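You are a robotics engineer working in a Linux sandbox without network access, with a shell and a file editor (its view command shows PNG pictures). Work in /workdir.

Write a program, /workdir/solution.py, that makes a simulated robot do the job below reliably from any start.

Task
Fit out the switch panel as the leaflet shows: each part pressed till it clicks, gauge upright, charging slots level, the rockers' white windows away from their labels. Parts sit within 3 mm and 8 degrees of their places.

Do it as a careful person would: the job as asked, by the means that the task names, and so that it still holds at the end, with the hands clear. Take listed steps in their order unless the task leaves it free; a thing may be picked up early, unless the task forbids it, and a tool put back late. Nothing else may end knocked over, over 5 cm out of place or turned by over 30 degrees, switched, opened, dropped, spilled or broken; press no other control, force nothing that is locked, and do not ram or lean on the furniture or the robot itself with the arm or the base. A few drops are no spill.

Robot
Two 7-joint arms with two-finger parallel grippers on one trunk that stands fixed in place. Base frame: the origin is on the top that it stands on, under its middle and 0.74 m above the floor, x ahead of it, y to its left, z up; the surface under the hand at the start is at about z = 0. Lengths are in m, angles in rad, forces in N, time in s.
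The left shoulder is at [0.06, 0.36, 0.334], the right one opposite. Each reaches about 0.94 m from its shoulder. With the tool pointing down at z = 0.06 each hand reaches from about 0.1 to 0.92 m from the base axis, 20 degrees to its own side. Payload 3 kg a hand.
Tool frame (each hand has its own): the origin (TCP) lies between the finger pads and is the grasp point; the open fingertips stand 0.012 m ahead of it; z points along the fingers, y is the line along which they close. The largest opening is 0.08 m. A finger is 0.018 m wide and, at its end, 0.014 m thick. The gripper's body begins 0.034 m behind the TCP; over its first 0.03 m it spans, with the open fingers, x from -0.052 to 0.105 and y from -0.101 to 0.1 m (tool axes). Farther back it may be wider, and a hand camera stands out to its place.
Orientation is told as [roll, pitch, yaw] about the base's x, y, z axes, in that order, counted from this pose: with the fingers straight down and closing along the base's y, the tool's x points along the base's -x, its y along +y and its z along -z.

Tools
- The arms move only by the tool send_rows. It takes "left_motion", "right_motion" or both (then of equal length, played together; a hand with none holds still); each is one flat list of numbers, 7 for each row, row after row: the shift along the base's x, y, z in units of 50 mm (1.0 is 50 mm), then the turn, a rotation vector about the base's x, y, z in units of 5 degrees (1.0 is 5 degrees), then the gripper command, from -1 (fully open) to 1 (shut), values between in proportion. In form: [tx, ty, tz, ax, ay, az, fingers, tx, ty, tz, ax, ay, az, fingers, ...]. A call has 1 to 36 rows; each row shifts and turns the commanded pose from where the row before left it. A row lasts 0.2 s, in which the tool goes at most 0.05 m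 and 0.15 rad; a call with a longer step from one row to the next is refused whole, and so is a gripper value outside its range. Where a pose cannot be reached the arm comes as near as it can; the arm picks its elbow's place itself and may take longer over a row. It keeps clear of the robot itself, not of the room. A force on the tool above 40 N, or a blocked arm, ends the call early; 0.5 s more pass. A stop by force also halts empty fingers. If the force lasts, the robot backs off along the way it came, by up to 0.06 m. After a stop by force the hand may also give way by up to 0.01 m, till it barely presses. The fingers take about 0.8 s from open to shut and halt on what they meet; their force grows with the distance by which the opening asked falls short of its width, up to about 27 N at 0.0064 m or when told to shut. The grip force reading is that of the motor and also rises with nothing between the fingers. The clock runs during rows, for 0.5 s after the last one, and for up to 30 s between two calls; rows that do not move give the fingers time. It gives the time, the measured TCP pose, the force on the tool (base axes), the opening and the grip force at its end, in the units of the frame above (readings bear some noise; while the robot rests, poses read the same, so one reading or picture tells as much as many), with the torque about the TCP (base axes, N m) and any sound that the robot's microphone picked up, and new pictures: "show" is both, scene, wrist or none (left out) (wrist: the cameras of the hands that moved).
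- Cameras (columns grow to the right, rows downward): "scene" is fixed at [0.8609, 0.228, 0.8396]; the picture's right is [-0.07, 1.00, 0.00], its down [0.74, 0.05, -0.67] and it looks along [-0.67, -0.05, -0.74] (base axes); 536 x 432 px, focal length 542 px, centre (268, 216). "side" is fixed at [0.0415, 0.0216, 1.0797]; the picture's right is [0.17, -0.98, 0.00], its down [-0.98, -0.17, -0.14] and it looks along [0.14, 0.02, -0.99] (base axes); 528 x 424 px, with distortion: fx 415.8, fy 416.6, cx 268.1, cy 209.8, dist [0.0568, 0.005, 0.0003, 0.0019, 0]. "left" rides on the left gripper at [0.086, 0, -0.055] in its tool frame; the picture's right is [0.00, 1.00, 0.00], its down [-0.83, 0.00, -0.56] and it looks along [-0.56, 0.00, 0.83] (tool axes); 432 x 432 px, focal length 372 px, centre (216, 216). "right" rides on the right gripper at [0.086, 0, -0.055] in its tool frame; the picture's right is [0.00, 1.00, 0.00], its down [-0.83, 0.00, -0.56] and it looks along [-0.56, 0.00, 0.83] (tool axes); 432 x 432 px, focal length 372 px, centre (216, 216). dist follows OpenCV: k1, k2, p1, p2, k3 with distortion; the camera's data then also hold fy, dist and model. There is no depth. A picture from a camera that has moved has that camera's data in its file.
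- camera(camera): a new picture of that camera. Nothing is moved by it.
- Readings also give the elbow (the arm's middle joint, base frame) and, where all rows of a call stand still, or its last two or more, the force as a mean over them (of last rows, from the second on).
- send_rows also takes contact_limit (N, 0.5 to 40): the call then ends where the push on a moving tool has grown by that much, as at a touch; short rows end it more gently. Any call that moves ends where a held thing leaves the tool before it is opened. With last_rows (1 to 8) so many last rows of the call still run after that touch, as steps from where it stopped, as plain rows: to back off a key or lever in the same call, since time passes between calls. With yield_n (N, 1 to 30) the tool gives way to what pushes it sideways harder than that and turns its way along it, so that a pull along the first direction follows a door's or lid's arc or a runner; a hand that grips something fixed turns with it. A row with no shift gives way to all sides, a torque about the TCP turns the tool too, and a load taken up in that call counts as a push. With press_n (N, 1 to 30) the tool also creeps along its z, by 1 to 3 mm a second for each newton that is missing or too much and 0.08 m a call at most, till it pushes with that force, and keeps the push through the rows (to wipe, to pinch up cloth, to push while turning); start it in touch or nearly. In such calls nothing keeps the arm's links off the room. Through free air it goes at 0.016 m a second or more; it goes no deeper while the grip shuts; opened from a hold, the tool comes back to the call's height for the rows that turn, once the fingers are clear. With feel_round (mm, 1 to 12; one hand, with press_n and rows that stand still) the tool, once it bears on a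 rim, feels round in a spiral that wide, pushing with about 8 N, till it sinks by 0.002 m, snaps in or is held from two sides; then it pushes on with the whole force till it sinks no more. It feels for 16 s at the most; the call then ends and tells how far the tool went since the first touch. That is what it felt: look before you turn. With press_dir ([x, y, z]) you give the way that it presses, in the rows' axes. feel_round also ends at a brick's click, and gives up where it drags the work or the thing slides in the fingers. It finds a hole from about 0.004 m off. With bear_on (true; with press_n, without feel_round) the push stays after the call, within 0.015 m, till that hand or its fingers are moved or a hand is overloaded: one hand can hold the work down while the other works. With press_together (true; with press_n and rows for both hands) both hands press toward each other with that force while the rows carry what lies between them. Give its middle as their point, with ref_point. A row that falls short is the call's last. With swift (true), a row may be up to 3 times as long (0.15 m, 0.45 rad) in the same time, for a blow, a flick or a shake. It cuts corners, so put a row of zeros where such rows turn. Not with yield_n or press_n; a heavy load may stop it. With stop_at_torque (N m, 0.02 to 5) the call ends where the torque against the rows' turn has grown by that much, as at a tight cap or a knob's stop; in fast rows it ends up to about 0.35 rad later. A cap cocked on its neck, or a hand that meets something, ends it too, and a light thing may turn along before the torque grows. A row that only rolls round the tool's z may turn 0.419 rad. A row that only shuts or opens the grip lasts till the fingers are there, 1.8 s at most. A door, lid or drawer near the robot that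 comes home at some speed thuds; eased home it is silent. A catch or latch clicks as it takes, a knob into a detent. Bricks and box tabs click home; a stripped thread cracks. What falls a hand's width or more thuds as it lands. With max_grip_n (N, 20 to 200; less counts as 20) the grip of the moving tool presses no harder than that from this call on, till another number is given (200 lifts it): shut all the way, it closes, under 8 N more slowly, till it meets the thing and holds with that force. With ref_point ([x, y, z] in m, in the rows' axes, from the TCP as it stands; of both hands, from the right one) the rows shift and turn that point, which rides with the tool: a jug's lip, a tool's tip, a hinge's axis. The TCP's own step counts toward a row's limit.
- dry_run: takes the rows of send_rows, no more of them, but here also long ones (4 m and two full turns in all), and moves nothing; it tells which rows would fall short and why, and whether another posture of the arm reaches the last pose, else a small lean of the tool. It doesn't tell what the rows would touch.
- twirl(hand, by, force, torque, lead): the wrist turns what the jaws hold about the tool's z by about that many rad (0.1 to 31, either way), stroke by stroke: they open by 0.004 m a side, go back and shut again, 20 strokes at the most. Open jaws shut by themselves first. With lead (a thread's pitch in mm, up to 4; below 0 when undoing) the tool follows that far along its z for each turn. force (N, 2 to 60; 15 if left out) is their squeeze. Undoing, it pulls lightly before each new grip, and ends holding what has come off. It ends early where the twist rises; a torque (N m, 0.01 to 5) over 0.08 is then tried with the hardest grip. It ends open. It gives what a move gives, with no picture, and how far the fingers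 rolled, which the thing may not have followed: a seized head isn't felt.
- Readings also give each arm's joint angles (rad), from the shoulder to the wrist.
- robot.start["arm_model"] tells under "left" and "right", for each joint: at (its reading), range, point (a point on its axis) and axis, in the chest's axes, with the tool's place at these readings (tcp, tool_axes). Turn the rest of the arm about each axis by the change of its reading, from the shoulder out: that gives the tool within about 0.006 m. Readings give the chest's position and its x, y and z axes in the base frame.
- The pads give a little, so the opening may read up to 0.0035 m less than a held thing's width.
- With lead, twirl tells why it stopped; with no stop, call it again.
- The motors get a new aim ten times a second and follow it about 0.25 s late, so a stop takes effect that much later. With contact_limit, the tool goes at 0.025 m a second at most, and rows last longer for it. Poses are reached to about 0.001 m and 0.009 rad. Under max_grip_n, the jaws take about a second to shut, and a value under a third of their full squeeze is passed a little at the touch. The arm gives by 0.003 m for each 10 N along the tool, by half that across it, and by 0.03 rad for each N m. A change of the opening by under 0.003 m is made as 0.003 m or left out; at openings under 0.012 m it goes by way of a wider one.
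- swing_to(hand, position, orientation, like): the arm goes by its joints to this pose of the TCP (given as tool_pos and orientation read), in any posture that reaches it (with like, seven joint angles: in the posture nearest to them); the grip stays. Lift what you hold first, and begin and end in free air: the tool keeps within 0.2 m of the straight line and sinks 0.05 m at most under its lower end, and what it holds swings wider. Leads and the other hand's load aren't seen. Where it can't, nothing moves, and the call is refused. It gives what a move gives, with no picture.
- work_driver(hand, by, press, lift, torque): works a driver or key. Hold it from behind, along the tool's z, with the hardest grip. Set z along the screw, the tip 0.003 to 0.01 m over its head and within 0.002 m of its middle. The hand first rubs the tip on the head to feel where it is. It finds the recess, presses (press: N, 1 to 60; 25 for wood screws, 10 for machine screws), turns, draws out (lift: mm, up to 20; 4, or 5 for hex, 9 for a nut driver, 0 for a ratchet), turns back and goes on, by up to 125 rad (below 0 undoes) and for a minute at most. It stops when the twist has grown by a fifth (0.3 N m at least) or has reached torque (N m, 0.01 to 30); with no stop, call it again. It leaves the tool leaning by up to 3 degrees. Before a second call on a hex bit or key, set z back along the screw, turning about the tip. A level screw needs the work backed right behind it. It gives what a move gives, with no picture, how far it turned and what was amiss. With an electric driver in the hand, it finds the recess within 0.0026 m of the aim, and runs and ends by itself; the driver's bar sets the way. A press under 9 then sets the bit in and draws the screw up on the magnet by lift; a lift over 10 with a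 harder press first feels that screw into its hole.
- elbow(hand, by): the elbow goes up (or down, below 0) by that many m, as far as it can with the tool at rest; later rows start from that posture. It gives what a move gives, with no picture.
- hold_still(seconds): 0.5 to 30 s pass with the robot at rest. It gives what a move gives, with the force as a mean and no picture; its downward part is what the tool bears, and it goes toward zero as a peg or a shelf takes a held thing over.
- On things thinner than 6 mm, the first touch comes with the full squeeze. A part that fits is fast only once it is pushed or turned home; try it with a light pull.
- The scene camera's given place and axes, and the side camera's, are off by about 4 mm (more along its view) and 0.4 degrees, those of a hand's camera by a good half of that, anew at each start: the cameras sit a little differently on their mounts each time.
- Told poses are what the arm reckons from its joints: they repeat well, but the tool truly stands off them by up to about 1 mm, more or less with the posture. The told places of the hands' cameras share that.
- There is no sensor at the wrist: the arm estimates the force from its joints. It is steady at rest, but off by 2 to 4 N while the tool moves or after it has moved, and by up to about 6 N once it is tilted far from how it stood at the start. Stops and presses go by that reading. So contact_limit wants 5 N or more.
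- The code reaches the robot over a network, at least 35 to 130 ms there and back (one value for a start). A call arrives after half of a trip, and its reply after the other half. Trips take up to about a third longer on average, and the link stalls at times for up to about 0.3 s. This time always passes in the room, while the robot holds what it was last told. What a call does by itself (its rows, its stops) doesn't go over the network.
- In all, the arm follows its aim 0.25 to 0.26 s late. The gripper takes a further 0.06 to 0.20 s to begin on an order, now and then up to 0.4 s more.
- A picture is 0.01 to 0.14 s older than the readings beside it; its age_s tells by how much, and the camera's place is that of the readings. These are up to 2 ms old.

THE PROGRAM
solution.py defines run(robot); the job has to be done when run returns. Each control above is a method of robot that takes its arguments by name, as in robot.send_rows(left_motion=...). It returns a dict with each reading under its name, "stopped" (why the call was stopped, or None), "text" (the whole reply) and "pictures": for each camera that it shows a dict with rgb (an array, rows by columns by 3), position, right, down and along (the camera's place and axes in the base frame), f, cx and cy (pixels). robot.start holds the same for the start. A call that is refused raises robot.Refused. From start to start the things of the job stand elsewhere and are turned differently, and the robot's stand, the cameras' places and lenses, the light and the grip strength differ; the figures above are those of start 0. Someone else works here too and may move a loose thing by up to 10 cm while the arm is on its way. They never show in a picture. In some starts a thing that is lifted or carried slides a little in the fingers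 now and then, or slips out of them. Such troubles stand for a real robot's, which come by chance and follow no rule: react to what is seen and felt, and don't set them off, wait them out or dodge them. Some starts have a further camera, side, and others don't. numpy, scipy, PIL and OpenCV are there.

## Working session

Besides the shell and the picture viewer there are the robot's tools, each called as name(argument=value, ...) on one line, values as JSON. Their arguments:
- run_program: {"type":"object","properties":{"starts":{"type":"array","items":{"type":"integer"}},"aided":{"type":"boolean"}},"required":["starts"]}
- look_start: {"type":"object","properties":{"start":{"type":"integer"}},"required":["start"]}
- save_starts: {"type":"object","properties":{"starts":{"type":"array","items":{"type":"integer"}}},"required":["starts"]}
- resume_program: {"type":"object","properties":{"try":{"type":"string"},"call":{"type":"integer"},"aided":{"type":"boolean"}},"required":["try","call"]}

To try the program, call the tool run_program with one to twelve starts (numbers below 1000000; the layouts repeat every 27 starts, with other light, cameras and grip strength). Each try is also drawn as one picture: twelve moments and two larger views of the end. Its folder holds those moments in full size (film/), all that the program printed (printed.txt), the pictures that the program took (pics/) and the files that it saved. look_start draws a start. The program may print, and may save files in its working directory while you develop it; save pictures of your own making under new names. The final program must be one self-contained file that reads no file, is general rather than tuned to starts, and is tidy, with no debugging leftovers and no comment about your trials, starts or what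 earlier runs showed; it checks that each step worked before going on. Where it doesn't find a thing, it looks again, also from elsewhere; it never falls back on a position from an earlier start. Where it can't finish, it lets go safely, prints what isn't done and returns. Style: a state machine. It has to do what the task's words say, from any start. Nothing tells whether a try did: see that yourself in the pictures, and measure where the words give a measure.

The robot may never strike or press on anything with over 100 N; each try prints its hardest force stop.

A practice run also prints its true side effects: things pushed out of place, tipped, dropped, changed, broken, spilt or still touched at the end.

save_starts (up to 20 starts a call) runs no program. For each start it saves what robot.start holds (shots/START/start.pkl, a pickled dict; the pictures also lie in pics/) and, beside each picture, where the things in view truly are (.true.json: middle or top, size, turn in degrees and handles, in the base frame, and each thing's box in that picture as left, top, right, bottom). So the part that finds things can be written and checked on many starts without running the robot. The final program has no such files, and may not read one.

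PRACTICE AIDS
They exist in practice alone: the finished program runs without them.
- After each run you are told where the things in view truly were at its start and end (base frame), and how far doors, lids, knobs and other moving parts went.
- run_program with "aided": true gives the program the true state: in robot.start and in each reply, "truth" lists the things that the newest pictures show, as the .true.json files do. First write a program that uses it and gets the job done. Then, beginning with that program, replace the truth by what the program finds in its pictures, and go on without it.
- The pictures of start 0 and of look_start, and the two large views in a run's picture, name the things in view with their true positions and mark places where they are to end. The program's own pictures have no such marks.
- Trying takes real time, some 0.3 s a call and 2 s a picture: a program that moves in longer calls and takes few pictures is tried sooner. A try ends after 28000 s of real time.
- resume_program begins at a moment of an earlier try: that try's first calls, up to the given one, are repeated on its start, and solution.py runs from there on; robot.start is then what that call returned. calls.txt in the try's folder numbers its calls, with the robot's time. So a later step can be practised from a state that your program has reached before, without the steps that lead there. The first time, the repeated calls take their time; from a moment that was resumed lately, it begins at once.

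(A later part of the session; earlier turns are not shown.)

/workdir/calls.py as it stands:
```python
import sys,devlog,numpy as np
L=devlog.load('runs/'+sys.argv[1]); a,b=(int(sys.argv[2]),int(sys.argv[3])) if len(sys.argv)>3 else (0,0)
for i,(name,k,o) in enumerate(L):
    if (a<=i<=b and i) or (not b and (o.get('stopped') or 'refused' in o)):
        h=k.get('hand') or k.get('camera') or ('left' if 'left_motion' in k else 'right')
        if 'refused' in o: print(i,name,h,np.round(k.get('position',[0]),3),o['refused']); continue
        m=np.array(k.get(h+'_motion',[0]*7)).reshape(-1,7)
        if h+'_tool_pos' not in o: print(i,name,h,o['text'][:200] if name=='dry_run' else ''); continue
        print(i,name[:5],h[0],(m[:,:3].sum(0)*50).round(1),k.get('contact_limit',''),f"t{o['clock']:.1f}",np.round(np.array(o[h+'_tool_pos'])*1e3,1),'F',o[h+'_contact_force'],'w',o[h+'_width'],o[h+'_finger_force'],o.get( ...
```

```bash
cd /workdir && export OPENBLAS_NUM_THREADS=1 && python3 calls.py 039_start38 0 2000 | grep -n -i "stopped" | grep -iv "contact limit\|contact_limit" | cut -c1-330 | head; sed -n '1,/approach \[charg/p' runs/039_start38/trace.txt | cut -c1-170
```

```text
80:80 send_ l [ 0.  0. 90.]  t144.5 [ 232.2 -136.3  128.4] F [-0.5, -1.3, 1.4] w 0.0243 0.0  stopped in row 5 (left hand): the held thing left the tool; the comman
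504:504 send_ r [  0.   0. -29.] 8 t787.0 [134.9  76.5 100.2] F [0.2, 0.6, 0.6] w 0.036 26.7  stopped in row 8 (right hand): the force on the tool changed by as muc
505:505 send_ r [ -0.5  -0.1 -22.9] 8 t788.1 [134.9  76.5 100.2] F [-0.1, 0.1, 1.9] w 0.036 26.8  stopped in row 3 (right hand): the force on the tool changed by as muc
512:512 send_ r [ 0.1 -0.1 -2.2]  t797.5 [132.7  75.8  74.1] F [1.1, 0.0, -3.4] w 0.036 26.7 snap stopped in row 1 (right hand): the force on the tool passed its limit 
680:680 swing r [0 0 0]  t1034.9 [290.5 148.5 171.4] F [1.3, 1.3, -0.7] w 0.0 20.8 thud stopped (right hand): the held thing left the tool; the commanded pose
0 t=0/0 raise_hands [gauge]
2 t=3/2 survey [gauge]
66 t=94/174 choose [gauge]
66 t=94/176 approach [gauge] left head 1.1
73 t=135/202 inspect [gauge]
      fit gauge m 0.99 moved [-0.3  0.1  0.4] [ 0.  -0.   0.5] truth-err [-0.6 -0.6  0. ] tilt 0/0 yaw 1/2.0
74 t=135/204 pick [gauge] left head 1.1
   !! the left arm was stopped on its way out: stopped in row 5 (left hand): the held thing left the tool; the commanded pose is now the measured one
80 t=144/211 recover [gauge]
   !! the gauge slipped out of the left hand
81 t=146/212 recover [gauge]
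82 t=147/213 choose [gauge]
82 t=147/213 survey [gauge]
165 t=267/359 choose [gauge]
165 t=267/360 approach [gauge] left head 1.1
171 t=304/385 inspect [gauge]
      fit gauge m 0.99 moved [-1.  -0.4  0.4] [-0.1 -0.  -0.2] truth-err [-2.  -0.4  0. ] tilt 0/0 yaw 8/9.0
172 t=304/387 pick [gauge] left head 1.1
178 t=314/396 decide [gauge]
178 t=314/396 carry_to_seat [gauge] left head 0.3
184 t=321/405 sight [gauge]
      fit gauge m 0.98 moved [ 1.5 -0.1 -0.1] [0.  0.1 0. ] truth-err [-0.3 -1.1  1.1] tilt 0/0 yaw 177/177.0
      fit panel m 0.91 moved [-0.   0.3  0.9] [-0.1 -0.3 -0.1] truth-err [-0.5 -0.2  0.9] tilt 0/0 yaw 177/177.0
188 t=324/410 align [gauge]
      fit gauge m 0.97 moved [-0.1 -0.4  0.1] [-0.  0.  0.] truth-err [-0.6 -0.4  0.4] tilt 0/0 yaw 177/177.0
      fit panel m 0.91 moved [-0.1  0.4  0.4] [-0.3 -0.2  0.2] truth-err [-0.5 -0.8  0.5] tilt 0/0 yaw 177/177.0
      fit gauge m 0.97 moved [ 0.4  0.2 -0. ] [-0.   0.   0.1] truth-err [-0.9 -0.4  0.6] tilt 0/0 yaw 177/177.0
      fit panel m 0.87 moved [-0.3 -0.3  0.4] [0. 0. 0.] truth-err [-0.1 -0.7 -0.2] tilt 0/0 yaw 177/177.0
      fit gauge m 0.98 moved [0.1 0.  0.2] [0.1 0.  0. ] truth-err [-1.  -0.5  1. ] tilt 0/0 yaw 177/177.0
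      fit panel m 0.88 moved [0.4 0.3 0.5] [-0.3 -0.2 -0.1] truth-err [-0.6 -0.7  0.4] tilt 0/0 yaw 177/177.0
      fit gauge m 0.98 moved [-0.2 -0.1 -0.2] [ 0.  -0.   0.1] truth-err [-0.9 -0.9  0.4] tilt 0/0 yaw 176/177.0
      fit panel m 0.91 moved [-0.3 -0.2  0.6] [-0.1 -0.   0.1] truth-err [-0.2 -0.7  0.1] tilt 0/0 yaw 177/177.0
196 t=334/428 lower [gauge]
197 t=338/434 press [gauge]
205 t=345/443 check [gauge]
      fit panel m 0.96 moved [-0.1 -0.   0.3] [-0. -0.  0.] truth-err [-0.1 -0.8 -0.1] tilt 0/0 yaw 177/177.0
      fit gauge m 0.86 moved [ 0.2 -0.   0.2] [ 0.1 -0.1  0. ] truth-err [-0.5 -0.5  0.2] tilt 0/0 yaw 177/177.0
207 t=347/446 choose [gauge]
207 t=347/446 approach [charging outlet] left head 0.9
```

```bash
cd /workdir && sed -n '/approach \[blue/,$p' runs/039_start62/trace.txt | cut -c1-150 | grep -v recover | grep -v "truth-err \[ *-\?[0-9]\{3\}" | head -70
```

```text
653 t=1063/1444 approach [blue rocker] right body 14.0
660 t=1077/1453 inspect [blue rocker]
      fit blue r m 0.99 moved [ 0.4  1.1 -0.1] [ 0.1 -0.1 -0.5] truth-err [0.7 1.1 0.2] tilt 84/84 yaw -146/-147.0
661 t=1077/1456 pick [blue rocker] right body 14.1
667 t=1087/1462 decide [blue rocker]
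667 t=1087/1462 hold_out [blue rocker] left head 6.1
681 t=1107/1481 hand_over [blue rocker]
      fit blue r m 0.87 moved [ 0.9 -1.2 -1.4] [-0.2 12.4 -0.9] truth-err [ 2.5 -1.8 -0.3] tilt 59/55 yaw -60/-60.0
      fit blue r m 0.72 moved [-0.6  0.1  1. ] [ 0.1 -2.4  0.5] truth-err [ 1.  -0.8  0.1] tilt 57/55 yaw -60/-60.0
692 t=1118/1494 decide [blue rocker]
692 t=1118/1494 carry_to_seat [blue rocker] left head 4.7
699 t=1132/1505 sight [blue rocker]
      fit blue r m 0.91 moved [-1.9  0.2  5.4] [-0.1  4.   0.3] truth-err [ 0.8 -0.6 -1.2] tilt 4/3 yaw -177/-177.0
      fit panel m 0.99 moved [-1.   1.4  0.3] [-0.1 -0.  -0. ] truth-err [ 1.6 -0.1 -0.3] tilt 0/0 yaw -177/-177.0
   !! the blue rocker cannot be seated as it is held
701 t=1134/1509 decide [blue rocker]
701 t=1134/1510 lay_down [blue rocker]
714 t=1149/1523 choose [blue rocker]
714 t=1149/1523 approach [blue rocker] right head 0.7
722 t=1165/1532 inspect [blue rocker]
      fit blue r m 0.95 moved [-0.  -0.  -0.1] [-0.  -0.1  0.1] truth-err [ 0.5  0.4 -0.4] tilt 0/0 yaw -119/-119.0
723 t=1165/1533 pick [blue rocker] right head 0.7
729 t=1172/1537 decide [blue rocker]
729 t=1172/1538 carry_to_seat [blue rocker] right head 0.9
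   !! the blue rocker slipped out of the right hand
730 t=1174/1539 choose [blue rocker]
730 t=1174/1539 survey [blue rocker]
813 t=1291/1630 choose [blue rocker]
813 t=1291/1637 approach [blue rocker] left body 12.9
820 t=1325/1654 inspect [blue rocker]
      fit blue r m 0.98 moved [ 1.1 -0.6 -0.9] [0.  0.1 0.3] truth-err [ 0.5 -0.7 -0.6] tilt 85/84 yaw -79/-78.0
821 t=1325/1656 pick [blue rocker] left body 12.9
827 t=1334/1663 decide [blue rocker]
827 t=1334/1663 hold_out [blue rocker] right head 3.2
836 t=1348/1677 hand_over [blue rocker]
      fit blue r m 0.73 moved [ 2.5 -0.1 -3. ] [-0.4 -0.9 -0.1] truth-err [-0.1  3.2  0.6] tilt 46/47 yaw -90/-90.0
      fit blue r m 0.67 moved [-1.1  0.3  1. ] [0.5 2.9 0.3] truth-err [0.1 1.5 0.1] tilt 49/47 yaw -90/-90.0
      fit blue r m 0.67 moved [-1.1  0.3  1. ] [0.6 2.9 0.3] truth-err [0.1 1.5 0.1] tilt 49/47 yaw -90/-90.0
   !! the blue rocker slipped out of the right hand
848 t=1361/1692 choose [blue rocker]
848 t=1361/1692 survey [blue rocker]
938 t=1495/1790 choose [blue rocker]
   !! there is no room to pick the blue rocker
938 t=1495/1791 choose [blue rocker]
938 t=1495/1791 survey [blue rocker]
1021 t=1624/1898 choose [blue rocker]
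   !! there is no room to pick the blue rocker
1021 t=1624/1899 choose [blue rocker]
1021 t=1624/1899 survey [blue rocker]
      fit blue r m 0.77 moved [-0.3  0.4 -1.2] [-7.6 -0.1 -0.4] truth-err [ 0.2 -0.6 -1. ] tilt 92/84 yaw -88/-91.0
      fit blue r m 0.77 moved [0. 0. 0.] [ 0.  0. -0.] truth-err [ 0.2 -0.6 -1. ] tilt 92/84 yaw -88/-91.0
      fit blue r m 0.75 moved [-1.9 -0.7 -0.3] [-1.1  2.  -6.1] truth-err [-7.080e+01  5.448e+02 -1.000e-01] tilt 86/84 yaw -24/-91.0
      fit blue r m 0.75 moved [-0. -0. -0.] [ 0.  0. -0.] truth-err [-7.080e+01  5.448e+02 -1.000e-01] tilt 86/84 yaw -24/-91.0
      fit blue r m 0.59 moved [ 0.4 -1.5 -3.3] [-5.4  5.6 -6.6] truth-err [-77.1 544.    5.4] tilt 172/84 yaw 173/-91.0
      fit blue r m 0.58 moved [-0.   0.  -0.4] [-0.9  0.2  0.3] truth-err [-77.1 544.    4.9] tilt 171/84 yaw 173/-91.0
      fit blue r m 0.48 moved [-1.1  3.2 -3.4] [-2.9  4.2  0.8] truth-err [-32.9 445.   29.8] tilt 5/84 yaw -177/-91.0
      fit blue r m 0.47 moved [-0.4  0.  -0.4] [ 0.7  1.1 -0.2] truth-err [-33.3 445.   29.3] tilt 6/84 yaw -177/-91.0
      fit blue r m 0.57 moved [-1.7  0.8 -0.8] [4.2 7.3 5.5] truth-err [-31.2 458.8  59.1] tilt 78/84 yaw -174/-91.0
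      fit blue r m 0.59 moved [-0.2 -0.   0.4] [ 0.5 -1.4  0. ] truth-err [-31.4 458.8  59.6] tilt 78/84 yaw -174/-91.0
      fit blue r m 0.51 moved [-1.6 -1.5 -2.1] [-24.6   9.    1.7] truth-err [-40.1 456.5  49.2] tilt 109/84 yaw -115/-91.0
      fit blue r m 0.56 moved [0.4 0.8 2.3] [ 0.2 -3.7  1.2] truth-err [-39.7 457.3  51.4] tilt 109/84 yaw -104/-91.0
      fit blue r m 0.49 moved [  4.7 -10.   -5. ] [ 23.8  18.2 -74.1] truth-err [-33.8 445.5  54.6] tilt 152/84 yaw 179/-91.0
      fit blue r m 0.45 moved [ 0.7 -2.  -6.1] [-8.2  8.8  4.6] truth-err [-33.1 443.5  48.5] tilt 158/84 yaw -177/-91.0
1101 t=1753/2032 choose [blue rocker]
   !! there is no room to pick the blue rocker
1101 t=1753/2033 choose [blue rocker]
1101 t=1753/2033 survey [blue rocker]
      fit blue r m 0.69 moved [-0.7 -0.6 -3.6] [-7.4  0.9 -1.4] truth-err [-0.2 -1.5 -3.3] tilt 92/84 yaw -115/-91.0
      fit blue r m 0.67 moved [-0.  -0.  -0.1] [-0.  0.  0.] truth-err [-0.2 -1.6 -3.4] tilt 92/84 yaw -115/-91.0
      fit blue r m 0.54 moved [1.  2.7 2.3] [ 2.6 19.8  8.1] truth-err [-76.5 548.2  10.9] tilt 160/84 yaw 173/-91.0
```

```bash
cd /workdir; export OPENBLAS_NUM_THREADS=1; ls; wc -l src/*; python calls.py 039_start38 498 518 | cut -c1-420
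```

```text
__pycache__
build.sh
calls.py
core.py
crop.py
dev2.py
dev_solution.py
devlog.py
devrun.py
dump.py
ed.py
exp1.py
meas.py
mkset.py
mont.py
o1.txt
o2.txt
old
pics
resume.txt
runs
shots
solution.py
src
src_bak_034
src_bak_037
st.py
start0
survey_prog.py
sv.py
t10.py
t100.py
t101.py
t102.py
t103.py
t104.py
t105.py
t106.py
t107.py
t108.py
t109.py
t11.py
t110.py
t12.py
t13.py
t14.py
t15.py
t16.py
t17.py
t18.py
t19.py
t20.py
t21.py
t22.py
t23.py
t23b.py
t24.py
t25.py
t26.py
t27.py
t28.py
t29.py
t30.py
t31.py
t32.py
t33.py
t34.py
t35.py
t36.py
t37.py
t38.py
t39.py
t40.py
t41.py
t42.py
t43.py
t44.py
t45.py
t46.py
t47.py
t48.py
t48_0.txt
t48_1.txt
t49.py
t50.py
t51.py
t52.py
t53.py
t54.py
t55.py
t56.py
t57.py
t58.py
t59.py
t60.py
t61.py
t62.py
t63.py
t64.py
t65.py
t66.py
t67.py
t68.py
t69.py
t70.py
t71.py
t72.py
t73.py
t74.py
t75.py
t76.py
t77.py
t78.py
t79.py
t80.py
t81.py
t82.py
t83.py
t84.py
t85.py
t86.py
t87.py
t88.py
t89.py
t9.py
t90.py
t91.py
t92.py
t93.py
t94.py
t95.py
t96.py
t97.py
t98.py
t99.py
tr.py
truthtab.py
v
   115 src/a_head.py
   173 src/b2_parts.py
   108 src/b_shapes.py
   117 src/c_arm.py
   215 src/d_view.py
   215 src/e_motion.py
   193 src/f_room.py
   253 src/g_find.py
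   133 src/h_bench.py
   289 src/j_plan.py
   385 src/k_job.py
  2196 total
498 send_ r [  0.    0.  -43.3]  t780.6 [131.5  76.7 131.6] F [0.3, 0.5, 1.6] w 0.036 26.8  
499 camera right 
500 dry_run right every row is in reach
501 send_ r [  2.6   0.1 -15.4]  t782.8 [134.6  76.3 116.5] F [1.0, 0.3, 1.1] w 0.036 27.6  
502 send_ r [  0.   0. -10.] 10 t783.7 [134.4  76.3 106.4] F [0.3, 0.4, 1.5] w 0.036 26.9  
503 camera right 
504 send_ r [  0.   0. -29.] 8 t787.0 [134.9  76.5 100.2] F [0.2, 0.6, 0.6] w 0.036 26.7  stopped in row 8 (right hand): the force on the tool changed by as muc
505 send_ r [ -0.5  -0.1 -22.9] 8 t788.1 [134.9  76.5 100.2] F [-0.1, 0.1, 1.9] w 0.036 26.8  stopped in row 3 (right hand): the force on the tool changed by as muc
506 send_ r [0.  0.  6.1]  t788.9 [134.8  76.4 106. ] F [-0.1, 1.5, -0.6] w 0.036 26.7  
507 send_ r [-2.3 -0.1  0. ]  t789.6 [131.7  75.9 105.5] F [0.9, 0.8, -0.5] w 0.036 27.4  
508 send_ r [  0.   0. -29.] 8 t794.2 [132.5  76.4  77.9] F [1.1, 0.5, 1.4] w 0.036 27.5  
509 send_ r [ 0.   0.  -2.2]  t795.0 [132.   76.7  75.7] F [1.5, 0.5, 1.6] w 0.036 26.9  
510 send_ r [ 0.1  0.  -2.2]  t795.7 [132.5  76.8  75.1] F [2.1, 0.3, 3.8] w 0.036 27.4  
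511 send_ r [ 0.2 -0.  -2.2]  t796.5 [132.5  76.8  74.9] F [1.6, -0.3, 10.6] w 0.036 27.1  
512 send_ r [ 0.1 -0.1 -2.2]  t797.5 [132.7  75.8  74.1] F [1.1, 0.0, -3.4] w 0.036 26.7 snap stopped in row 1 (right hand): the force on the tool passed its limit 
513 send_ r [0. 0. 0.]  t798.2 [132.5  76.2  74.2] F [1.3, -0.6, -3.8] w 0.036 26.8  
514 send_ r [0. 0. 0.]  t800.0 [132.4  76.2  74. ] F [0.4, 1.2, 0.3] w 0.052 0.1  
515 send_ r [ 0.  0. 50.]  t800.9 [132.3  75.8 124. ] F [1.2, 1.0, -1.0] w 0.052 0.1  
516 camera right 
517 send_ r [ 1.5  0.9 54.3]  t803.2 [133.9  77.4 178.9] F [1.0, 0.0, -0.4] w 0.052 0.0  
518 send_ r [0. 0. 0.]  t808.0 [133.8  77.3 178.8] F [1.1, -0.1, -0.3] w 0.052 0.0  
```

```bash
cd /workdir; cat src/e_motion.py
```

```text
# ====================================================================================== motion

SIDEWAYS_GIVE = 0.15 * MM  # by how much the arm gives for each newton across the tool


class Link:
    """The robot's controls, with its latest readings and the clicks that it has heard."""

    def __init__(self, robot):
        self.robot, self.readings, self.clicks = robot, dict(robot.start), 0

    def call(self, control, **arguments):
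        try:
            reply = getattr(self.robot, control)(**arguments)
        except self.robot.Refused as refusal:
            raise Refusal(f"{control} was refused: {refusal}") from None
        self.readings.update(reply)
        self.clicks += any(sound in str(reply.get("heard")) for sound in ("snap", "click"))
        return reply


class Arm:
    """One arm: its readings, its commanded pose (aim), what it holds, and its elementary moves."""

    def __init__(self, link, side):
        self.link, self.side, self.camera = link, side, Camera()
        chest = pose(link.readings["chest position"], np.transpose(link.readings["chest axes"]))
        self.chain = Chain(link.readings["arm_model"][side], chest)
        self.aim, self.grip = self.pose, -1.0
        self.part = self.hold = self.grasp = None  # the held part, its pose in the tool frame and how it was taken
        self.way_out = []  # the poses through which it gets back into free air
        self.other, self.random = None, np.random.default_rng(0)
        self.outward = np.sign(self.chain.shoulder[1])
        self.parked = np.array([1.2 * self.outward * self.chain.signs[0], -0.45, 0, 2.1, 0, 1.45, -0.8])

    def reading(self, name):
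        return np.array(self.link.readings[f"{self.side}_{name}"])

    @property
    def pose(self):
        return pose(self.reading("tool_pos"), Rotation.from_euler("xyz", self.reading("orientation")).as_matrix() @ DOWN[:3, :3])

    @property
    def q(self):
        return self.reading("joint angles")

    @property
    def opening(self):
        return float(self.reading("width"))

    @property
    def load(self):
        """Points of the held part in the tool frame."""
        return carry(self.hold, self.part.shape.cloud[::3]) if self.part else np.zeros((0, 3))

    def balls(self, hand=True):
        """The arm and its load as rows of centre and radius."""
        load = [(*carry(self.pose @ self.hold, self.part.shape.middle), self.part.shape.radius)] if self.part else []
        return np.vstack([self.chain.body(self.q, hand), *load])

    def call(self, control, **arguments):
        """Use a control that moves; tells why it stopped, if it did. Notices when the held part is gone."""
        stopped = self.link.call(control, **arguments)["stopped"]
        if self.part and self.opening < 0.4 * self.grasp.width:
            part, self.part, self.aim = self.part, None, self.pose
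            part.last_place = self.pose[:3, 3]
            raise Missing(f"the {part.name} slipped out of the {self.side} hand")
        return stopped

    def rows(self, goals, pace):
        rows, start = [], self.aim
        for goal in goals:
            move = np.concatenate([goal[:3, 3] - start[:3, 3], Rotation.from_matrix(goal[:3, :3] @ start[:3, :3].T).as_rotvec()])
            count = int(np.ceil(max(np.linalg.norm(move[:3]) / pace, np.linalg.norm(move[3:]) / min(0.14, 8 * pace), 0.5)))
            rows += [[*(move[:3] / count / 0.05), *(move[3:] / count / (5 * DEG)), self.grip]] * count
            start = goal
        return rows

    def send(self, rows, **options):
        """Play rows; tells why they were stopped, if they were."""
        for first in range(0, len(rows), 36):
            motion = np.ravel(rows[first:first + 36]).tolist()
            stopped = self.call("send_rows", **{self.side + "_motion": motion}, **options)
            if stopped:
                return stopped

    def push(self, *goals, pace=0.025, rest=0, **options):
        """Command straight lines through the goals, whatever the tool meets; tells why it stopped, if it did."""
        stopped = self.send(self.rows(goals, pace) + [[0] * 6 + [self.grip]] * rest, **options)
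        self.aim = self.pose if stopped else goals[-1]
        return stopped

    def move(self, *goals, **options):
        """Go through free air along straight lines."""
        stopped = self.push(*goals, **options)
        distance, angle = gap(self.pose, goals[-1])
        if stopped or distance > 4 * MM or angle > 2 * DEG:
            self.aim = self.pose
            raise Bump(f"the {self.side} arm was {stopped}") if stopped else Stall(f"the {self.side} arm fell short")

    def rehearse(self, *goals):
        """Have the robot check that it can follow straight lines through the goals."""
        text = self.link.call("dry_run", **{self.side + "_motion": np.ravel(self.rows(goals, 0.03)[:36]).tolist()})["text"]
        if "fall short" in text:
            raise Refusal(f"the {self.side} arm cannot follow the planned way")

    def swing(self, q):
        """Go to a nearby posture by the joints."""
        goal = self.chain.tool(q)
        orientation = Rotation.from_matrix(goal[:3, :3] @ DOWN[:3, :3]).as_euler("xyz")
        stopped = self.call("swing_to", hand=self.side, position=goal[:3, 3].tolist(), orientation=orientation.tolist(), like=q.tolist())
        self.aim = goal
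        if stopped or gap(self.pose, goal)[0] > 10 * MM:
            self.aim = self.pose
            raise Bump(f"the {self.side} arm's swing was {stopped}") if stopped else Stall(f"the {self.side} arm's swing fell short")

    def swing_somehow(self, q, splits=2):
        """Swing; if the robot finds no way, go in shorter swings or else in straight lines."""
        try:
            self.swing(q)
        except Refusal:
            if not splits:
                return self.move(self.chain.tool((self.q + q) / 2), self.chain.tool(q))
            self.swing_somehow((self.q + q) / 2, splits - 1)
            self.swing_somehow(q, splits - 1)

    def work_free(self, relief):
        """Try short swings through clear room, in random directions, until the robot makes one."""
        needed = np.minimum(swing_margins(self, self.q[None], relief) - 3 * MM, 0)
        for q in self.q + 0.15 * (self.parked - self.q) + 0.2 * self.random.normal(size=(60, 7)):
            if self.chain.slack(q) > 0.1 and (swing_margins(self, sweep(self.q, q), relief) > needed).all():
                with contextlib.suppress(Refusal):
                    return self.swing(q)

    def set_fingers(self, opening):
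        self.grip = float(np.clip(1 - 2 * opening / WIDEST, -1, 1))
        self.push(self.aim, rest=1)

    def take(self, part, T, grasp):
        """Shut the fingers on the part at T; where they find another width than its own, open them again."""
        opening = self.opening
        self.set_fingers(0)
        if not -(0.45 * grasp.width if grasp.kind == "rough" else 4 * MM) < self.opening - grasp.width < 1.5 * MM:
            found = self.opening
            self.set_fingers(opening)
            raise Setback(f"the {self.side} fingers found {found / MM:.0f} mm, not the {part.name}")
        hold = inverse(self.pose) @ T
        self.part, self.grasp, self.hold = part, grasp, shift(y=-hold[1, 3]) @ hold

    def let_go(self, room):
        self.part = None
        self.set_fingers(self.opening + room)

    def travel(self, q, relief, retries=3):
        """Go to a posture along a clear route; an arm that stalls on it works itself free and takes a new route."""
        try:
            if np.any(np.greater(gap(self.pose, self.chain.tool(q)), (5 * MM, 2 * DEG))) or abs(self.q - q).max() > 0.3:
                for posture in find_route(self, q, relief):
                    self.swing_somehow(posture)
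        except Stall:
            if not retries:
                raise
            self.work_free(relief)
            self.travel(q, relief, retries - 1)

    def park(self, relief):
        self.travel(self.parked, relief)

    def stances(self, place):
        """Postures that leave the other hand room at a place. If that is close by, they are upright, with the shoulder's narrow side to it."""
        x, y, _ = place - self.chain.shoulder
        if np.hypot(x, y) > 0.24:
            return [self.parked]
        bearings = (np.arctan2(y * self.outward, x) - np.array([0, 25, 50]) * DEG + 60 * DEG) % np.pi - 60 * DEG
        return [np.array([bearing * self.outward * self.chain.signs[0], -0.35, 0, 1.1, 0, 1.45, -0.8]) for bearing in bearings]

    def enter(self, way, relief, corner=0):
        """Go to the way's gate, or to a later corner, and on to its last pose but one."""
        self.travel(way.postures[corner], relief)
        self.rehearse(*way.path[corner:], *way.path[-2::-1])
        self.way_out = way.path[-2::-1]
        self.move(*way.path[corner:-1])

    def leave(self):
        """Go back into free air."""
        stopped = self.way_out and self.push(*self.way_out)
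        if stopped:
            raise Setback(f"the {self.side} arm was stopped on its way out: {stopped}")
        self.way_out = []

    def sink(self, goal):
        """Go straight down to the goal for as long as light pushes get on; tells whether the tool came near it."""
        for _ in range(4):
            height = self.pose[2, 3]
            self.push(goal, pace=1.5 * MM, contact_limit=8)
            if self.pose[2, 3] < goal[2, 3] + 3.5 * MM:
                return True
            if height - self.pose[2, 3] < 2 * MM:
                break
        return False

    def press(self, clicks, most, step=2.2 * MM):
        """Push straight down, harder step by step, until more than so many clicks have been heard; then ease off."""
        at_rest = self.reading("contact_force")
        for _ in range(14):
            force = self.reading("contact_force") - at_rest
            if self.link.clicks > clicks or force[2] > most or self.push(shift(*force[:2] * SIDEWAYS_GIVE, -step) @ self.aim):
                break
        self.push(self.pose)

    def view(self):
        picture = self.link.call("camera", camera=self.side)["pictures"][self.side]
        return View(picture, self.camera, self.opening, np.vstack([self.balls(hand=False), self.other.balls()]))
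```

```bash
cd /workdir; cat src/k_job.py
```

```text
# =========================================================================== the state machine

# Where the left hand's camera stands in a survey, and what it looks at; the right hand mirrors this.
SURVEY = [((0.66, 0.62, 0.50), (0.33, 0.66, 0)), ((0.70, 0.36, 0.50), (0.33, 0.38, 0)), ((0.70, 0.10, 0.50), (0.33, 0.12, 0)),
          ((0.45, 0.14, 0.50), (0.33, 0.14, 0)), ((0.32, -0.02, 0.47), (0.25, 0.34, 0)), ((0.14, 0.10, 0.50), (0.36, 0.12, 0)),
          ((0.32, 0.36, 0.47), (0.22, 0.00, 0)), ((0.20, 0.42, 0.50), (0.38, 0.42, 0)), ((0.34, 0.28, 0.47), (0.27, 0.62, 0)),
          ((0.36, 0.68, 0.47), (0.27, 0.40, 0)), ((0.20, 0.70, 0.50), (0.30, 0.70, 0))]
MOST_SETBACKS = 12  # for one part
OVER_SEAT = 5 * MM  # how far over its seat a part is aligned
TOUCHES = np.array([(0, 0), (-1.8, 0), (1.8, 0), (0, 1.5), (0, -1.5)]) * MM  # where the hole is tried for, along and across the hand
GOOD_MATCH, SURE_MATCH = 0.45, 0.55  # shares of edges that have to fit: in general, and for a plain part that is to be picked


class Job:
    """Each state is a method that gives the next state. A setback leads to the state `recover`."""

    def __init__(self, robot):
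        self.link, self.bench = Link(robot), Bench()
        self.arms = [Arm(self.link, side) for side in ("left", "right")]
        self.arms[0].other, self.arms[1].other = self.arms[::-1]
        self.part = self.bench.parts[0]
        self.move = self.offer_way = None  # what is planned
        self.trouble, self.snags, self.survey_due = None, [], True
        self.surveys = self.setbacks = self.setbacks_in_hand = self.misses = self.taps = self.clicks = 0
        self.faults = []

    def run(self):
        state = self.raise_hands
        while state:
            try:
                state = state()
            except Setback as trouble:
                self.trouble, state = trouble, self.recover

    # ------------------------------------------------------------------------------- helpers

    @property
    def holder(self):
        return next((arm for arm in self.arms if arm.part), None)

    def planner(self):
        return Planner(self.bench, self.arms, self.part, self.snags)

    def park(self):
        relief = self.bench.relief()
        arms = sorted(self.arms, key=lambda arm: -arm.pose[1, 3] * arm.outward)
        with contextlib.suppress(Setback):
            arms[0].park(relief)
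        for arm in arms[::-1]:
            arm.park(relief)

    def enter(self, arm, way, corner=0):
        """Send one arm along a way, with the other one standing aside."""
        relief = self.bench.relief()
        try:
            arm.other.travel(way.other_q, relief)
        except Refusal:
            arm.park(relief)
            arm.other.travel(way.other_q, relief)
        arm.enter(way, relief, corner)

    def look_from(self, arm, eye, target):
        """A view of the target from the eye, or None if the arm cannot get there."""
        relief = self.bench.relief()
        way = viewpoint(arm, eye, target, relief)
        with contextlib.suppress(Setback):
            if way:
                arm.travel(way.postures[0], relief)
                return arm.view()

    def see_seat(self, view, T):
        """The pose of the part's seat as a close view shows it, with the part at T; brings the panel's pose up to date."""
        bench, seat = self.bench, self.bench.panel @ self.part.seat
        hidden = view.screen([(self.part.shape.solids, T)] + [(part.shape.solids, bench.panel @ part.seat) for part in bench.seated])
        seen, match = fit(PANEL, bench.panel, [(view, hidden)], seat, [3 * MM, 3 * MM, 1.5 * MM, 0.006, 0.006, 0.02])
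        if match < GOOD_MATCH:
            raise Missing("the panel is not where it was")
        seen = seen @ self.part.seat
        bench.panel = shift(*seen[:2, 3], seat[2, 3]) @ turn("z", heading(seen)) @ inverse(self.part.seat)
        return seen

    def see_held(self, holder, *views):
        """The pose of a held part as close views from either hand show it; brings its hold up to date."""
        hands = [(hand_solids(round(arm.opening / MM)), arm.pose) for arm in self.arms]
        sights = [(view, view.screen([hand for arm, hand in zip(self.arms, hands) if arm.camera is not view.camera])) for view in views]
        look = functools.partial(fit, self.part.shape, holder.pose @ holder.hold, sights, holder.pose)
        T, match = look([3.5 * MM, 1.2 * MM, 3.5 * MM, 0.02, 0.1, 0.02])
        if match < 0.7:  # it may have slid a long way in the fingers
            slid_far = look([5 * MM, 1.2 * MM, 5 * MM, 0.02, 0.4, 0.02])
            T, match = slid_far if slid_far[1] > match + 0.12 else (T, match)
        if match < GOOD_MATCH or not has_its_colour(self.part, T, views):
            raise Setback(f"the {self.part.name} cannot be made out in the {holder.side} hand")
        T = turned_by_marks(self.part, T, views)
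        holder.hold = inverse(holder.pose) @ T
        return T

    def nearest_turn(self, seat, T):
        """The seat, turned in the permitted way that is nearest to the part's pose T."""
        if len(self.part.turns) > 4:
            return seat @ turn("z", heading(inverse(seat) @ T))
        return min(seat @ turn("z", np.array(self.part.turns) * DEG), key=lambda turned: gap(turned, T)[1])

    # -------------------------------------------------------------------------------- states

    def raise_hands(self):
        for arm in self.arms:
            arm.move(shift(z=max(0, 0.38 - arm.pose[2, 3])) @ arm.pose)
        return self.survey

    def survey(self):
        """Look at the whole bench from many sides, and closely round the place where a part was missed."""
        self.move, views = None, []
        self.park()
        random, place = np.random.default_rng(self.surveys), self.part.last_place
        ring = [] if place is None else carry(shift(*place[:2]) @ turn("z", np.arange(8) * 45 * DEG + self.surveys), np.array([[0.22, 0, 0.4], [0, 0, 0]]))
        for arm in self.arms:
            stations = np.array(SURVEY) * [1, arm.outward, 1] + random.uniform(-1, 1, (len(SURVEY), 2, 3)) * [[min(self.surveys, 2) * 0.025], [0]]
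            own = list(filter(None, (self.look_from(arm, *station) for station in stations)))
            if not own:
                raise Missing(f"the {arm.side} hand got no view of the bench")
            arm.camera.learn_bench(own)
            close = [self.look_from(arm, *station) for station in ring]
            ring = [station for station, view in zip(ring, close) if not view]
            views += own + list(filter(None, close))
            arm.park(self.bench.relief())
        self.surveys += 1
        self.bench.study(views, [arm.part for arm in self.arms])
        self.survey_due = False
        return self.choose

    def choose(self):
        """Plan how to pick the next part of the leaflet."""
        self.move, self.setbacks_in_hand = None, 0
        if self.survey_due:
            return self.survey
        if self.holder:
            return self.decide
        part = next((part for part in self.bench.parts if not part.seated), None)
        if part is None:
            return self.finish
        if part is not self.part:
            self.part, self.setbacks, self.snags = part, 0, []
        if part.pose is None:
            raise Missing(f"the {part.name} is not in sight")
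        planner = self.planner()
        if not planner.can_seat():
            part.last_place = (self.bench.panel @ part.seat)[:3, 3]
            raise Missing(f"there is no room at the {part.name}'s seat")
        self.move = planner.pick(part.pose)
        if not self.move or planner.snag_cost(self.move.tool) > 20:
            self.move = planner.rough_pick(part.pose) or self.move
        if not self.move or planner.snag_cost(self.move.tool) > 35:
            self.bench.doubt(part)
            self.move, self.snags = None, [(tool, aversion / 2) for tool, aversion in self.snags]
            raise Missing(f"there is no room to pick the {part.name}")
        return self.approach

    def approach(self):
        self.move.arm.set_fingers(self.move.opening)
        self.enter(self.move.arm, self.move.way)
        return self.inspect

    def inspect(self):
        """Measure the part from just above it, and fit the planned move to it."""
        part, view = self.part, self.move.arm.view()
        middle = carry(part.pose, part.shape.middle)
        sigmas = [3 * MM, 3 * MM, 1.5 * MM, 0.06, 0.06, 0.08] if part.leans else [4 * MM, 4 * MM, 0.3 * MM, 0.005, 0.005, 0.08]
        T, match = fit(part.shape, part.pose, [(view, view.screen(self.bench.near(middle, part)))], shift(*middle), sigmas)
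        if match < (GOOD_MATCH if part.marks else SURE_MATCH) + 0.1 * part.leans or not has_its_colour(part, T, [view]):
            self.bench.doubt(part)
            self.move = None
            raise Missing(f"the {part.name} is not where it was")
        part.pose = turned_by_marks(part, T, [view])
        planner = self.planner()
        self.move = (planner.rough_pick if self.move.grasp.kind == "rough" else planner.pick)(part.pose, like=self.move)
        if not self.move:
            raise Refusal(f"the {part.name} has to be picked another way")
        return self.pick

    def pick(self):
        arm, part = self.move.arm, self.part
        gate, hover, tool = self.move.way.path
        arm.rehearse(hover, tool, hover, gate)
        arm.set_fingers(self.move.opening)
        arm.way_out = [hover, gate]
        arm.move(hover, between(hover, tool, 0.3))
        arm.move(tool, contact_limit=10)
        arm.take(part, part.pose, self.move.grasp)
        part.pose = None
        arm.leave()
        return self.decide

    def decide(self):
        """Plan what to do with the held part: seat it, hand it over or else lay it down to be picked anew."""
        arm, planner = self.holder, self.planner()
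        self.move = None
        if self.setbacks_in_hand < 3:
            self.move = planner.seating(arm, arm.grasp, arm.hold)
            if self.move:
                return self.carry_to_seat
            meeting = arm.grasp.kind == "body" and planner.meeting(arm, arm.grasp, arm.hold)
            if meeting:
                self.offer_way, self.move = meeting.offer, meeting.take
                return self.hold_out
        return self.lay_down

    def hold_out(self):
        taker = self.move.arm
        self.enter(taker.other, self.offer_way, corner=1)
        taker.set_fingers(self.move.opening)
        taker.enter(self.move.way, self.bench.relief())
        return self.hand_over

    def hand_over(self):
        """Both cameras measure the part twice while the taker comes to take its head; then the giver lets go."""
        taker, giver = self.move.arm, self.move.arm.other
        T = self.see_held(giver, giver.view(), taker.view())
        grasp = self.planner().retake(giver, T, self.move)
        if not grasp:
            raise Setback(f"the {self.part.name} has to be handed over another way")
        taker.set_fingers(min(grasp.width + 14 * MM, WIDEST))
        taker.move(T @ grasp.tool @ shift(z=-0.035))
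        T = self.see_held(giver, giver.view(), taker.view())
        taker.way_out.insert(0, T @ grasp.tool @ shift(z=-0.035))
        taker.move(taker.way_out[0], T @ grasp.tool, contact_limit=10)
        taker.take(self.part, T, grasp)
        giver.let_go(16 * MM)
        giver.leave()
        taker.way_out.pop()
        taker.leave()
        self.setbacks_in_hand = 0
        return self.decide

    def lay_down(self):
        arm, part = self.holder, self.part
        self.move = self.planner().laying(arm, arm.grasp, arm.hold)
        if not self.move:
            raise Missing(f"there is no room to lay the {part.name} down")
        self.enter(arm, self.move.way)
        arm.move(shift(z=0.02) @ self.move.tool)
        arm.push(shift(z=0.5 * MM) @ self.move.tool, contact_limit=7)
        laid = self.move.tool @ arm.hold
        arm.let_go(self.move.opening - arm.grasp.width)
        views = []
        for rise in 0.07, 0.12:
            with contextlib.suppress(Stall):
                arm.move(shift(z=rise) @ self.move.tool)
            views.append(arm.view())
        arm.way_out = arm.way_out[-1:]
        arm.leave()
        self.bench.find_again(part, laid[:3, 3] * [1, 1, 0], views)
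        self.setbacks += 1
        return self.choose if self.setbacks <= MOST_SETBACKS else self.finish

    def carry_to_seat(self):
        self.enter(self.move.arm, self.move.way)
        self.misses = self.taps = 0
        return self.sight

    def sight(self):
        """From well above, measure how the part is held and where its seat is, and fit the planned move to that."""
        arm, view = self.move.arm, self.move.arm.view()
        T = self.see_held(arm, view)
        seat = self.see_seat(view, T)
        move = self.planner().seating(arm, arm.grasp, arm.hold, like=self.move)
        if not (move and self.part.marks_read):
            raise Setback(f"the {self.part.name} cannot be seated as it is held")
        gate, hover, tool = move.way.path
        arm.rehearse(hover, tool, hover, gate)
        self.move, arm.way_out = move, [hover, gate]
        goal = self.nearest_turn(seat, move.tool @ arm.hold) @ shift(z=self.part.depth + OVER_SEAT) @ inverse(T) @ arm.aim
        arm.move(shift(z=move.rise - self.part.depth - OVER_SEAT) @ goal, shift(z=0.01) @ goal)
        arm.move(goal, contact_limit=10)
        return self.align

    def align(self):
        """Bring the part's tip just over its seat, measuring both in the same pictures."""
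        arm = self.move.arm
        for _ in range(4):
            view = arm.view()
            T = self.see_held(arm, view)
            goal = self.nearest_turn(self.see_seat(view, T), T) @ shift(z=self.part.depth + OVER_SEAT)
            tip = shift(z=-self.part.depth * self.part.has_stem)
            error = step_of(inverse(goal @ tip) @ T @ tip)
            if np.hypot(*error[:2]) < 0.6 * MM and abs(error[2]) < 2 * MM and np.linalg.norm(error[3:]) < 1.2 * DEG:
                break
            goal = goal @ inverse(T) @ arm.aim
            arm.move(shift(z=8 * MM) @ goal, shift(z=4 * MM) @ goal, goal)
        return self.lower

    def lower(self):
        """Lower the part into its seat. While it bears on the rim, lift it and try a little to each side; then align it anew."""
        arm, over = self.move.arm, self.move.arm.aim
        drop = self.part.depth + OVER_SEAT - max(2.5 * MM, self.move.short)
        across = unit(over[:3, 1] * [1, 1, 0])
        self.clicks = self.link.clicks
        for aside in TOUCHES @ [np.cross([0, 0, 1], across), across]:
            if aside.any():
                arm.push(shift(*aside) @ over)
            if arm.sink(shift(z=-drop) @ shift(*aside) @ over):
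                return self.press
            arm.push(shift(z=over[2, 3] - arm.aim[2, 3]) @ arm.aim)
        self.misses += 1
        if self.misses > 1:
            raise Setback(f"the {self.part.name} does not go into its seat")
        return self.align

    def press(self):
        arm = self.move.arm
        if not self.move.short:
            arm.press(self.clicks, 27)
        self.part.pose = shift(z=-self.move.short) @ arm.pose @ arm.hold
        arm.let_go(self.move.opening - arm.grasp.width)
        arm.move(shift(z=min(0.05, self.move.rise) - self.move.short) @ arm.aim)
        return self.check

    def check(self):
        """See that the part sits as it should. One that has not clicked is pressed with the fingertips or picked anew."""
        arm, part, view = self.move.arm, self.part, self.move.arm.view()
        clicked = self.link.clicks > self.clicks
        try:
            seat = self.see_seat(view, part.pose)
        finally:
            part.seated = clicked
        T, match = fit(part.shape, self.nearest_turn(seat, part.pose), [(view, view.screen())], seat, [0.7 * MM, 0.7 * MM, 2 * MM, 0.02, 0.02, 0.02])
        T = turned_by_marks(part, T, [view])
        distance, angle = gap(self.nearest_turn(seat, T), T)
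        print(f"{part.name}: {'clicked' if clicked else 'no click'}, {distance / MM:.1f} mm and {angle / DEG:.1f} degrees from its place")
        if clicked:
            if match > GOOD_MATCH and (distance > 3 * MM or angle > 8 * DEG):
                self.faults.append(f"the {part.name} does not sit true")
            arm.leave()
            return self.choose
        part.pose = self.bench.panel @ part.seat @ inverse(seat) @ T
        if self.taps < 2 and distance < 5 * MM and angle < 6 * DEG:
            return self.tap
        raise Setback(f"the {part.name} has not clicked")

    def tap(self):
        """Press on the part's top with the shut fingers."""
        arm, over = self.move.arm, self.move.arm.aim
        self.taps += 1
        arm.set_fingers(0)
        top = carry(self.part.pose, np.array([0, 0, self.part.shape.corners[:, 2].max()]))
        tips = carry(arm.aim, np.array([[-8 * MM, 0, TIP], [0, 0, TIP + MM], [8 * MM, 0, TIP]]))
        touch = shift(*(top - tips[tips[:, 2].argmin()])) @ arm.aim
        arm.move(shift(z=0.015) @ touch)
        arm.push(shift(z=-4 * MM) @ touch, contact_limit=6)
        arm.press(self.clicks, 45, 2.2 * MM * self.taps)
        arm.move(over)
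        arm.set_fingers(self.move.opening)
        return self.check

    def recover(self):
        """Get both arms into free air, and go on from what is known then."""
        print(f"Setback: {self.trouble}.")
        self.setbacks += self.trouble.burden
        self.setbacks_in_hand += self.trouble.burden
        if self.move:
            self.snags.append((self.move.tool, self.trouble.aversion))
            self.move = None
        if self.setbacks > MOST_SETBACKS + 3:
            return self.report
        for arm in sorted(self.arms, key=lambda arm: bool(arm.part)):
            arm.leave()
        if self.setbacks > MOST_SETBACKS:
            return self.lay_down if self.holder else self.finish
        if self.survey_due:
            return self.survey
        self.survey_due = isinstance(self.trouble, Missing)
        if self.holder:
            return self.lay_down if self.survey_due else self.decide
        return self.choose

    def finish(self):
        self.park()
        return self.report

    def report(self):
        faults = self.faults + [f"the {part.name} is not fitted" for part in self.bench.parts if not part.seated]
        print("Not done: " + "; ".join(faults) + "." if faults else "All parts are fitted and have clicked.")


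def run(robot):
    Job(robot).run()
```

```bash
cd /workdir; cat calls.py; ls runs | tail -30; ls runs/039_start38 | head -30; grep -n "^512\|^511" runs/039_start38/calls.txt | cut -c1-600
```

```text
import sys,devlog,numpy as np
L=devlog.load('runs/'+sys.argv[1]); a,b=(int(sys.argv[2]),int(sys.argv[3])) if len(sys.argv)>3 else (0,0)
for i,(name,k,o) in enumerate(L):
    if (a<=i<=b and i) or (not b and (o.get('stopped') or 'refused' in o)):
        h=k.get('hand') or k.get('camera') or ('left' if 'left_motion' in k else 'right')
        if 'refused' in o: print(i,name,h,np.round(k.get('position',[0]),3),o['refused']); continue
        m=np.array(k.get(h+'_motion',[0]*7)).reshape(-1,7)
        if h+'_tool_pos' not in o: print(i,name,h,o['text'][:200] if name=='dry_run' else ''); continue
        print(i,name[:5],h[0],(m[:,:3].sum(0)*50).round(1),k.get('contact_limit',''),f"t{o['clock']:.1f}",np.round(np.array(o[h+'_tool_pos'])*1e3,1),'F',o[h+'_contact_force'],'w',o[h+'_width'],o[h+'_finger_force'],o.get('heard') or '',(o.get('stopped') or '')[:70])
032_start62
032_start77
032_start79
033_start77
034_start131
034_start56
034_start58
034_start64
034_start67
034_start89
035_start54
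035_start55
035_start56
035_start57
035_start59
035_start60
036_start59
037_start59
038_start34
038_start35
038_start36
038_start38
038_start44
038_start59
039_start31
039_start37
039_start38
039_start43
039_start59
039_start62
calls.txt
film
film.png
fit
log.pkl
pics
printed.txt
solution.py
st
trace.txt
511:511 796.5 s send_rows
512:512 797.5 s send_rows
```

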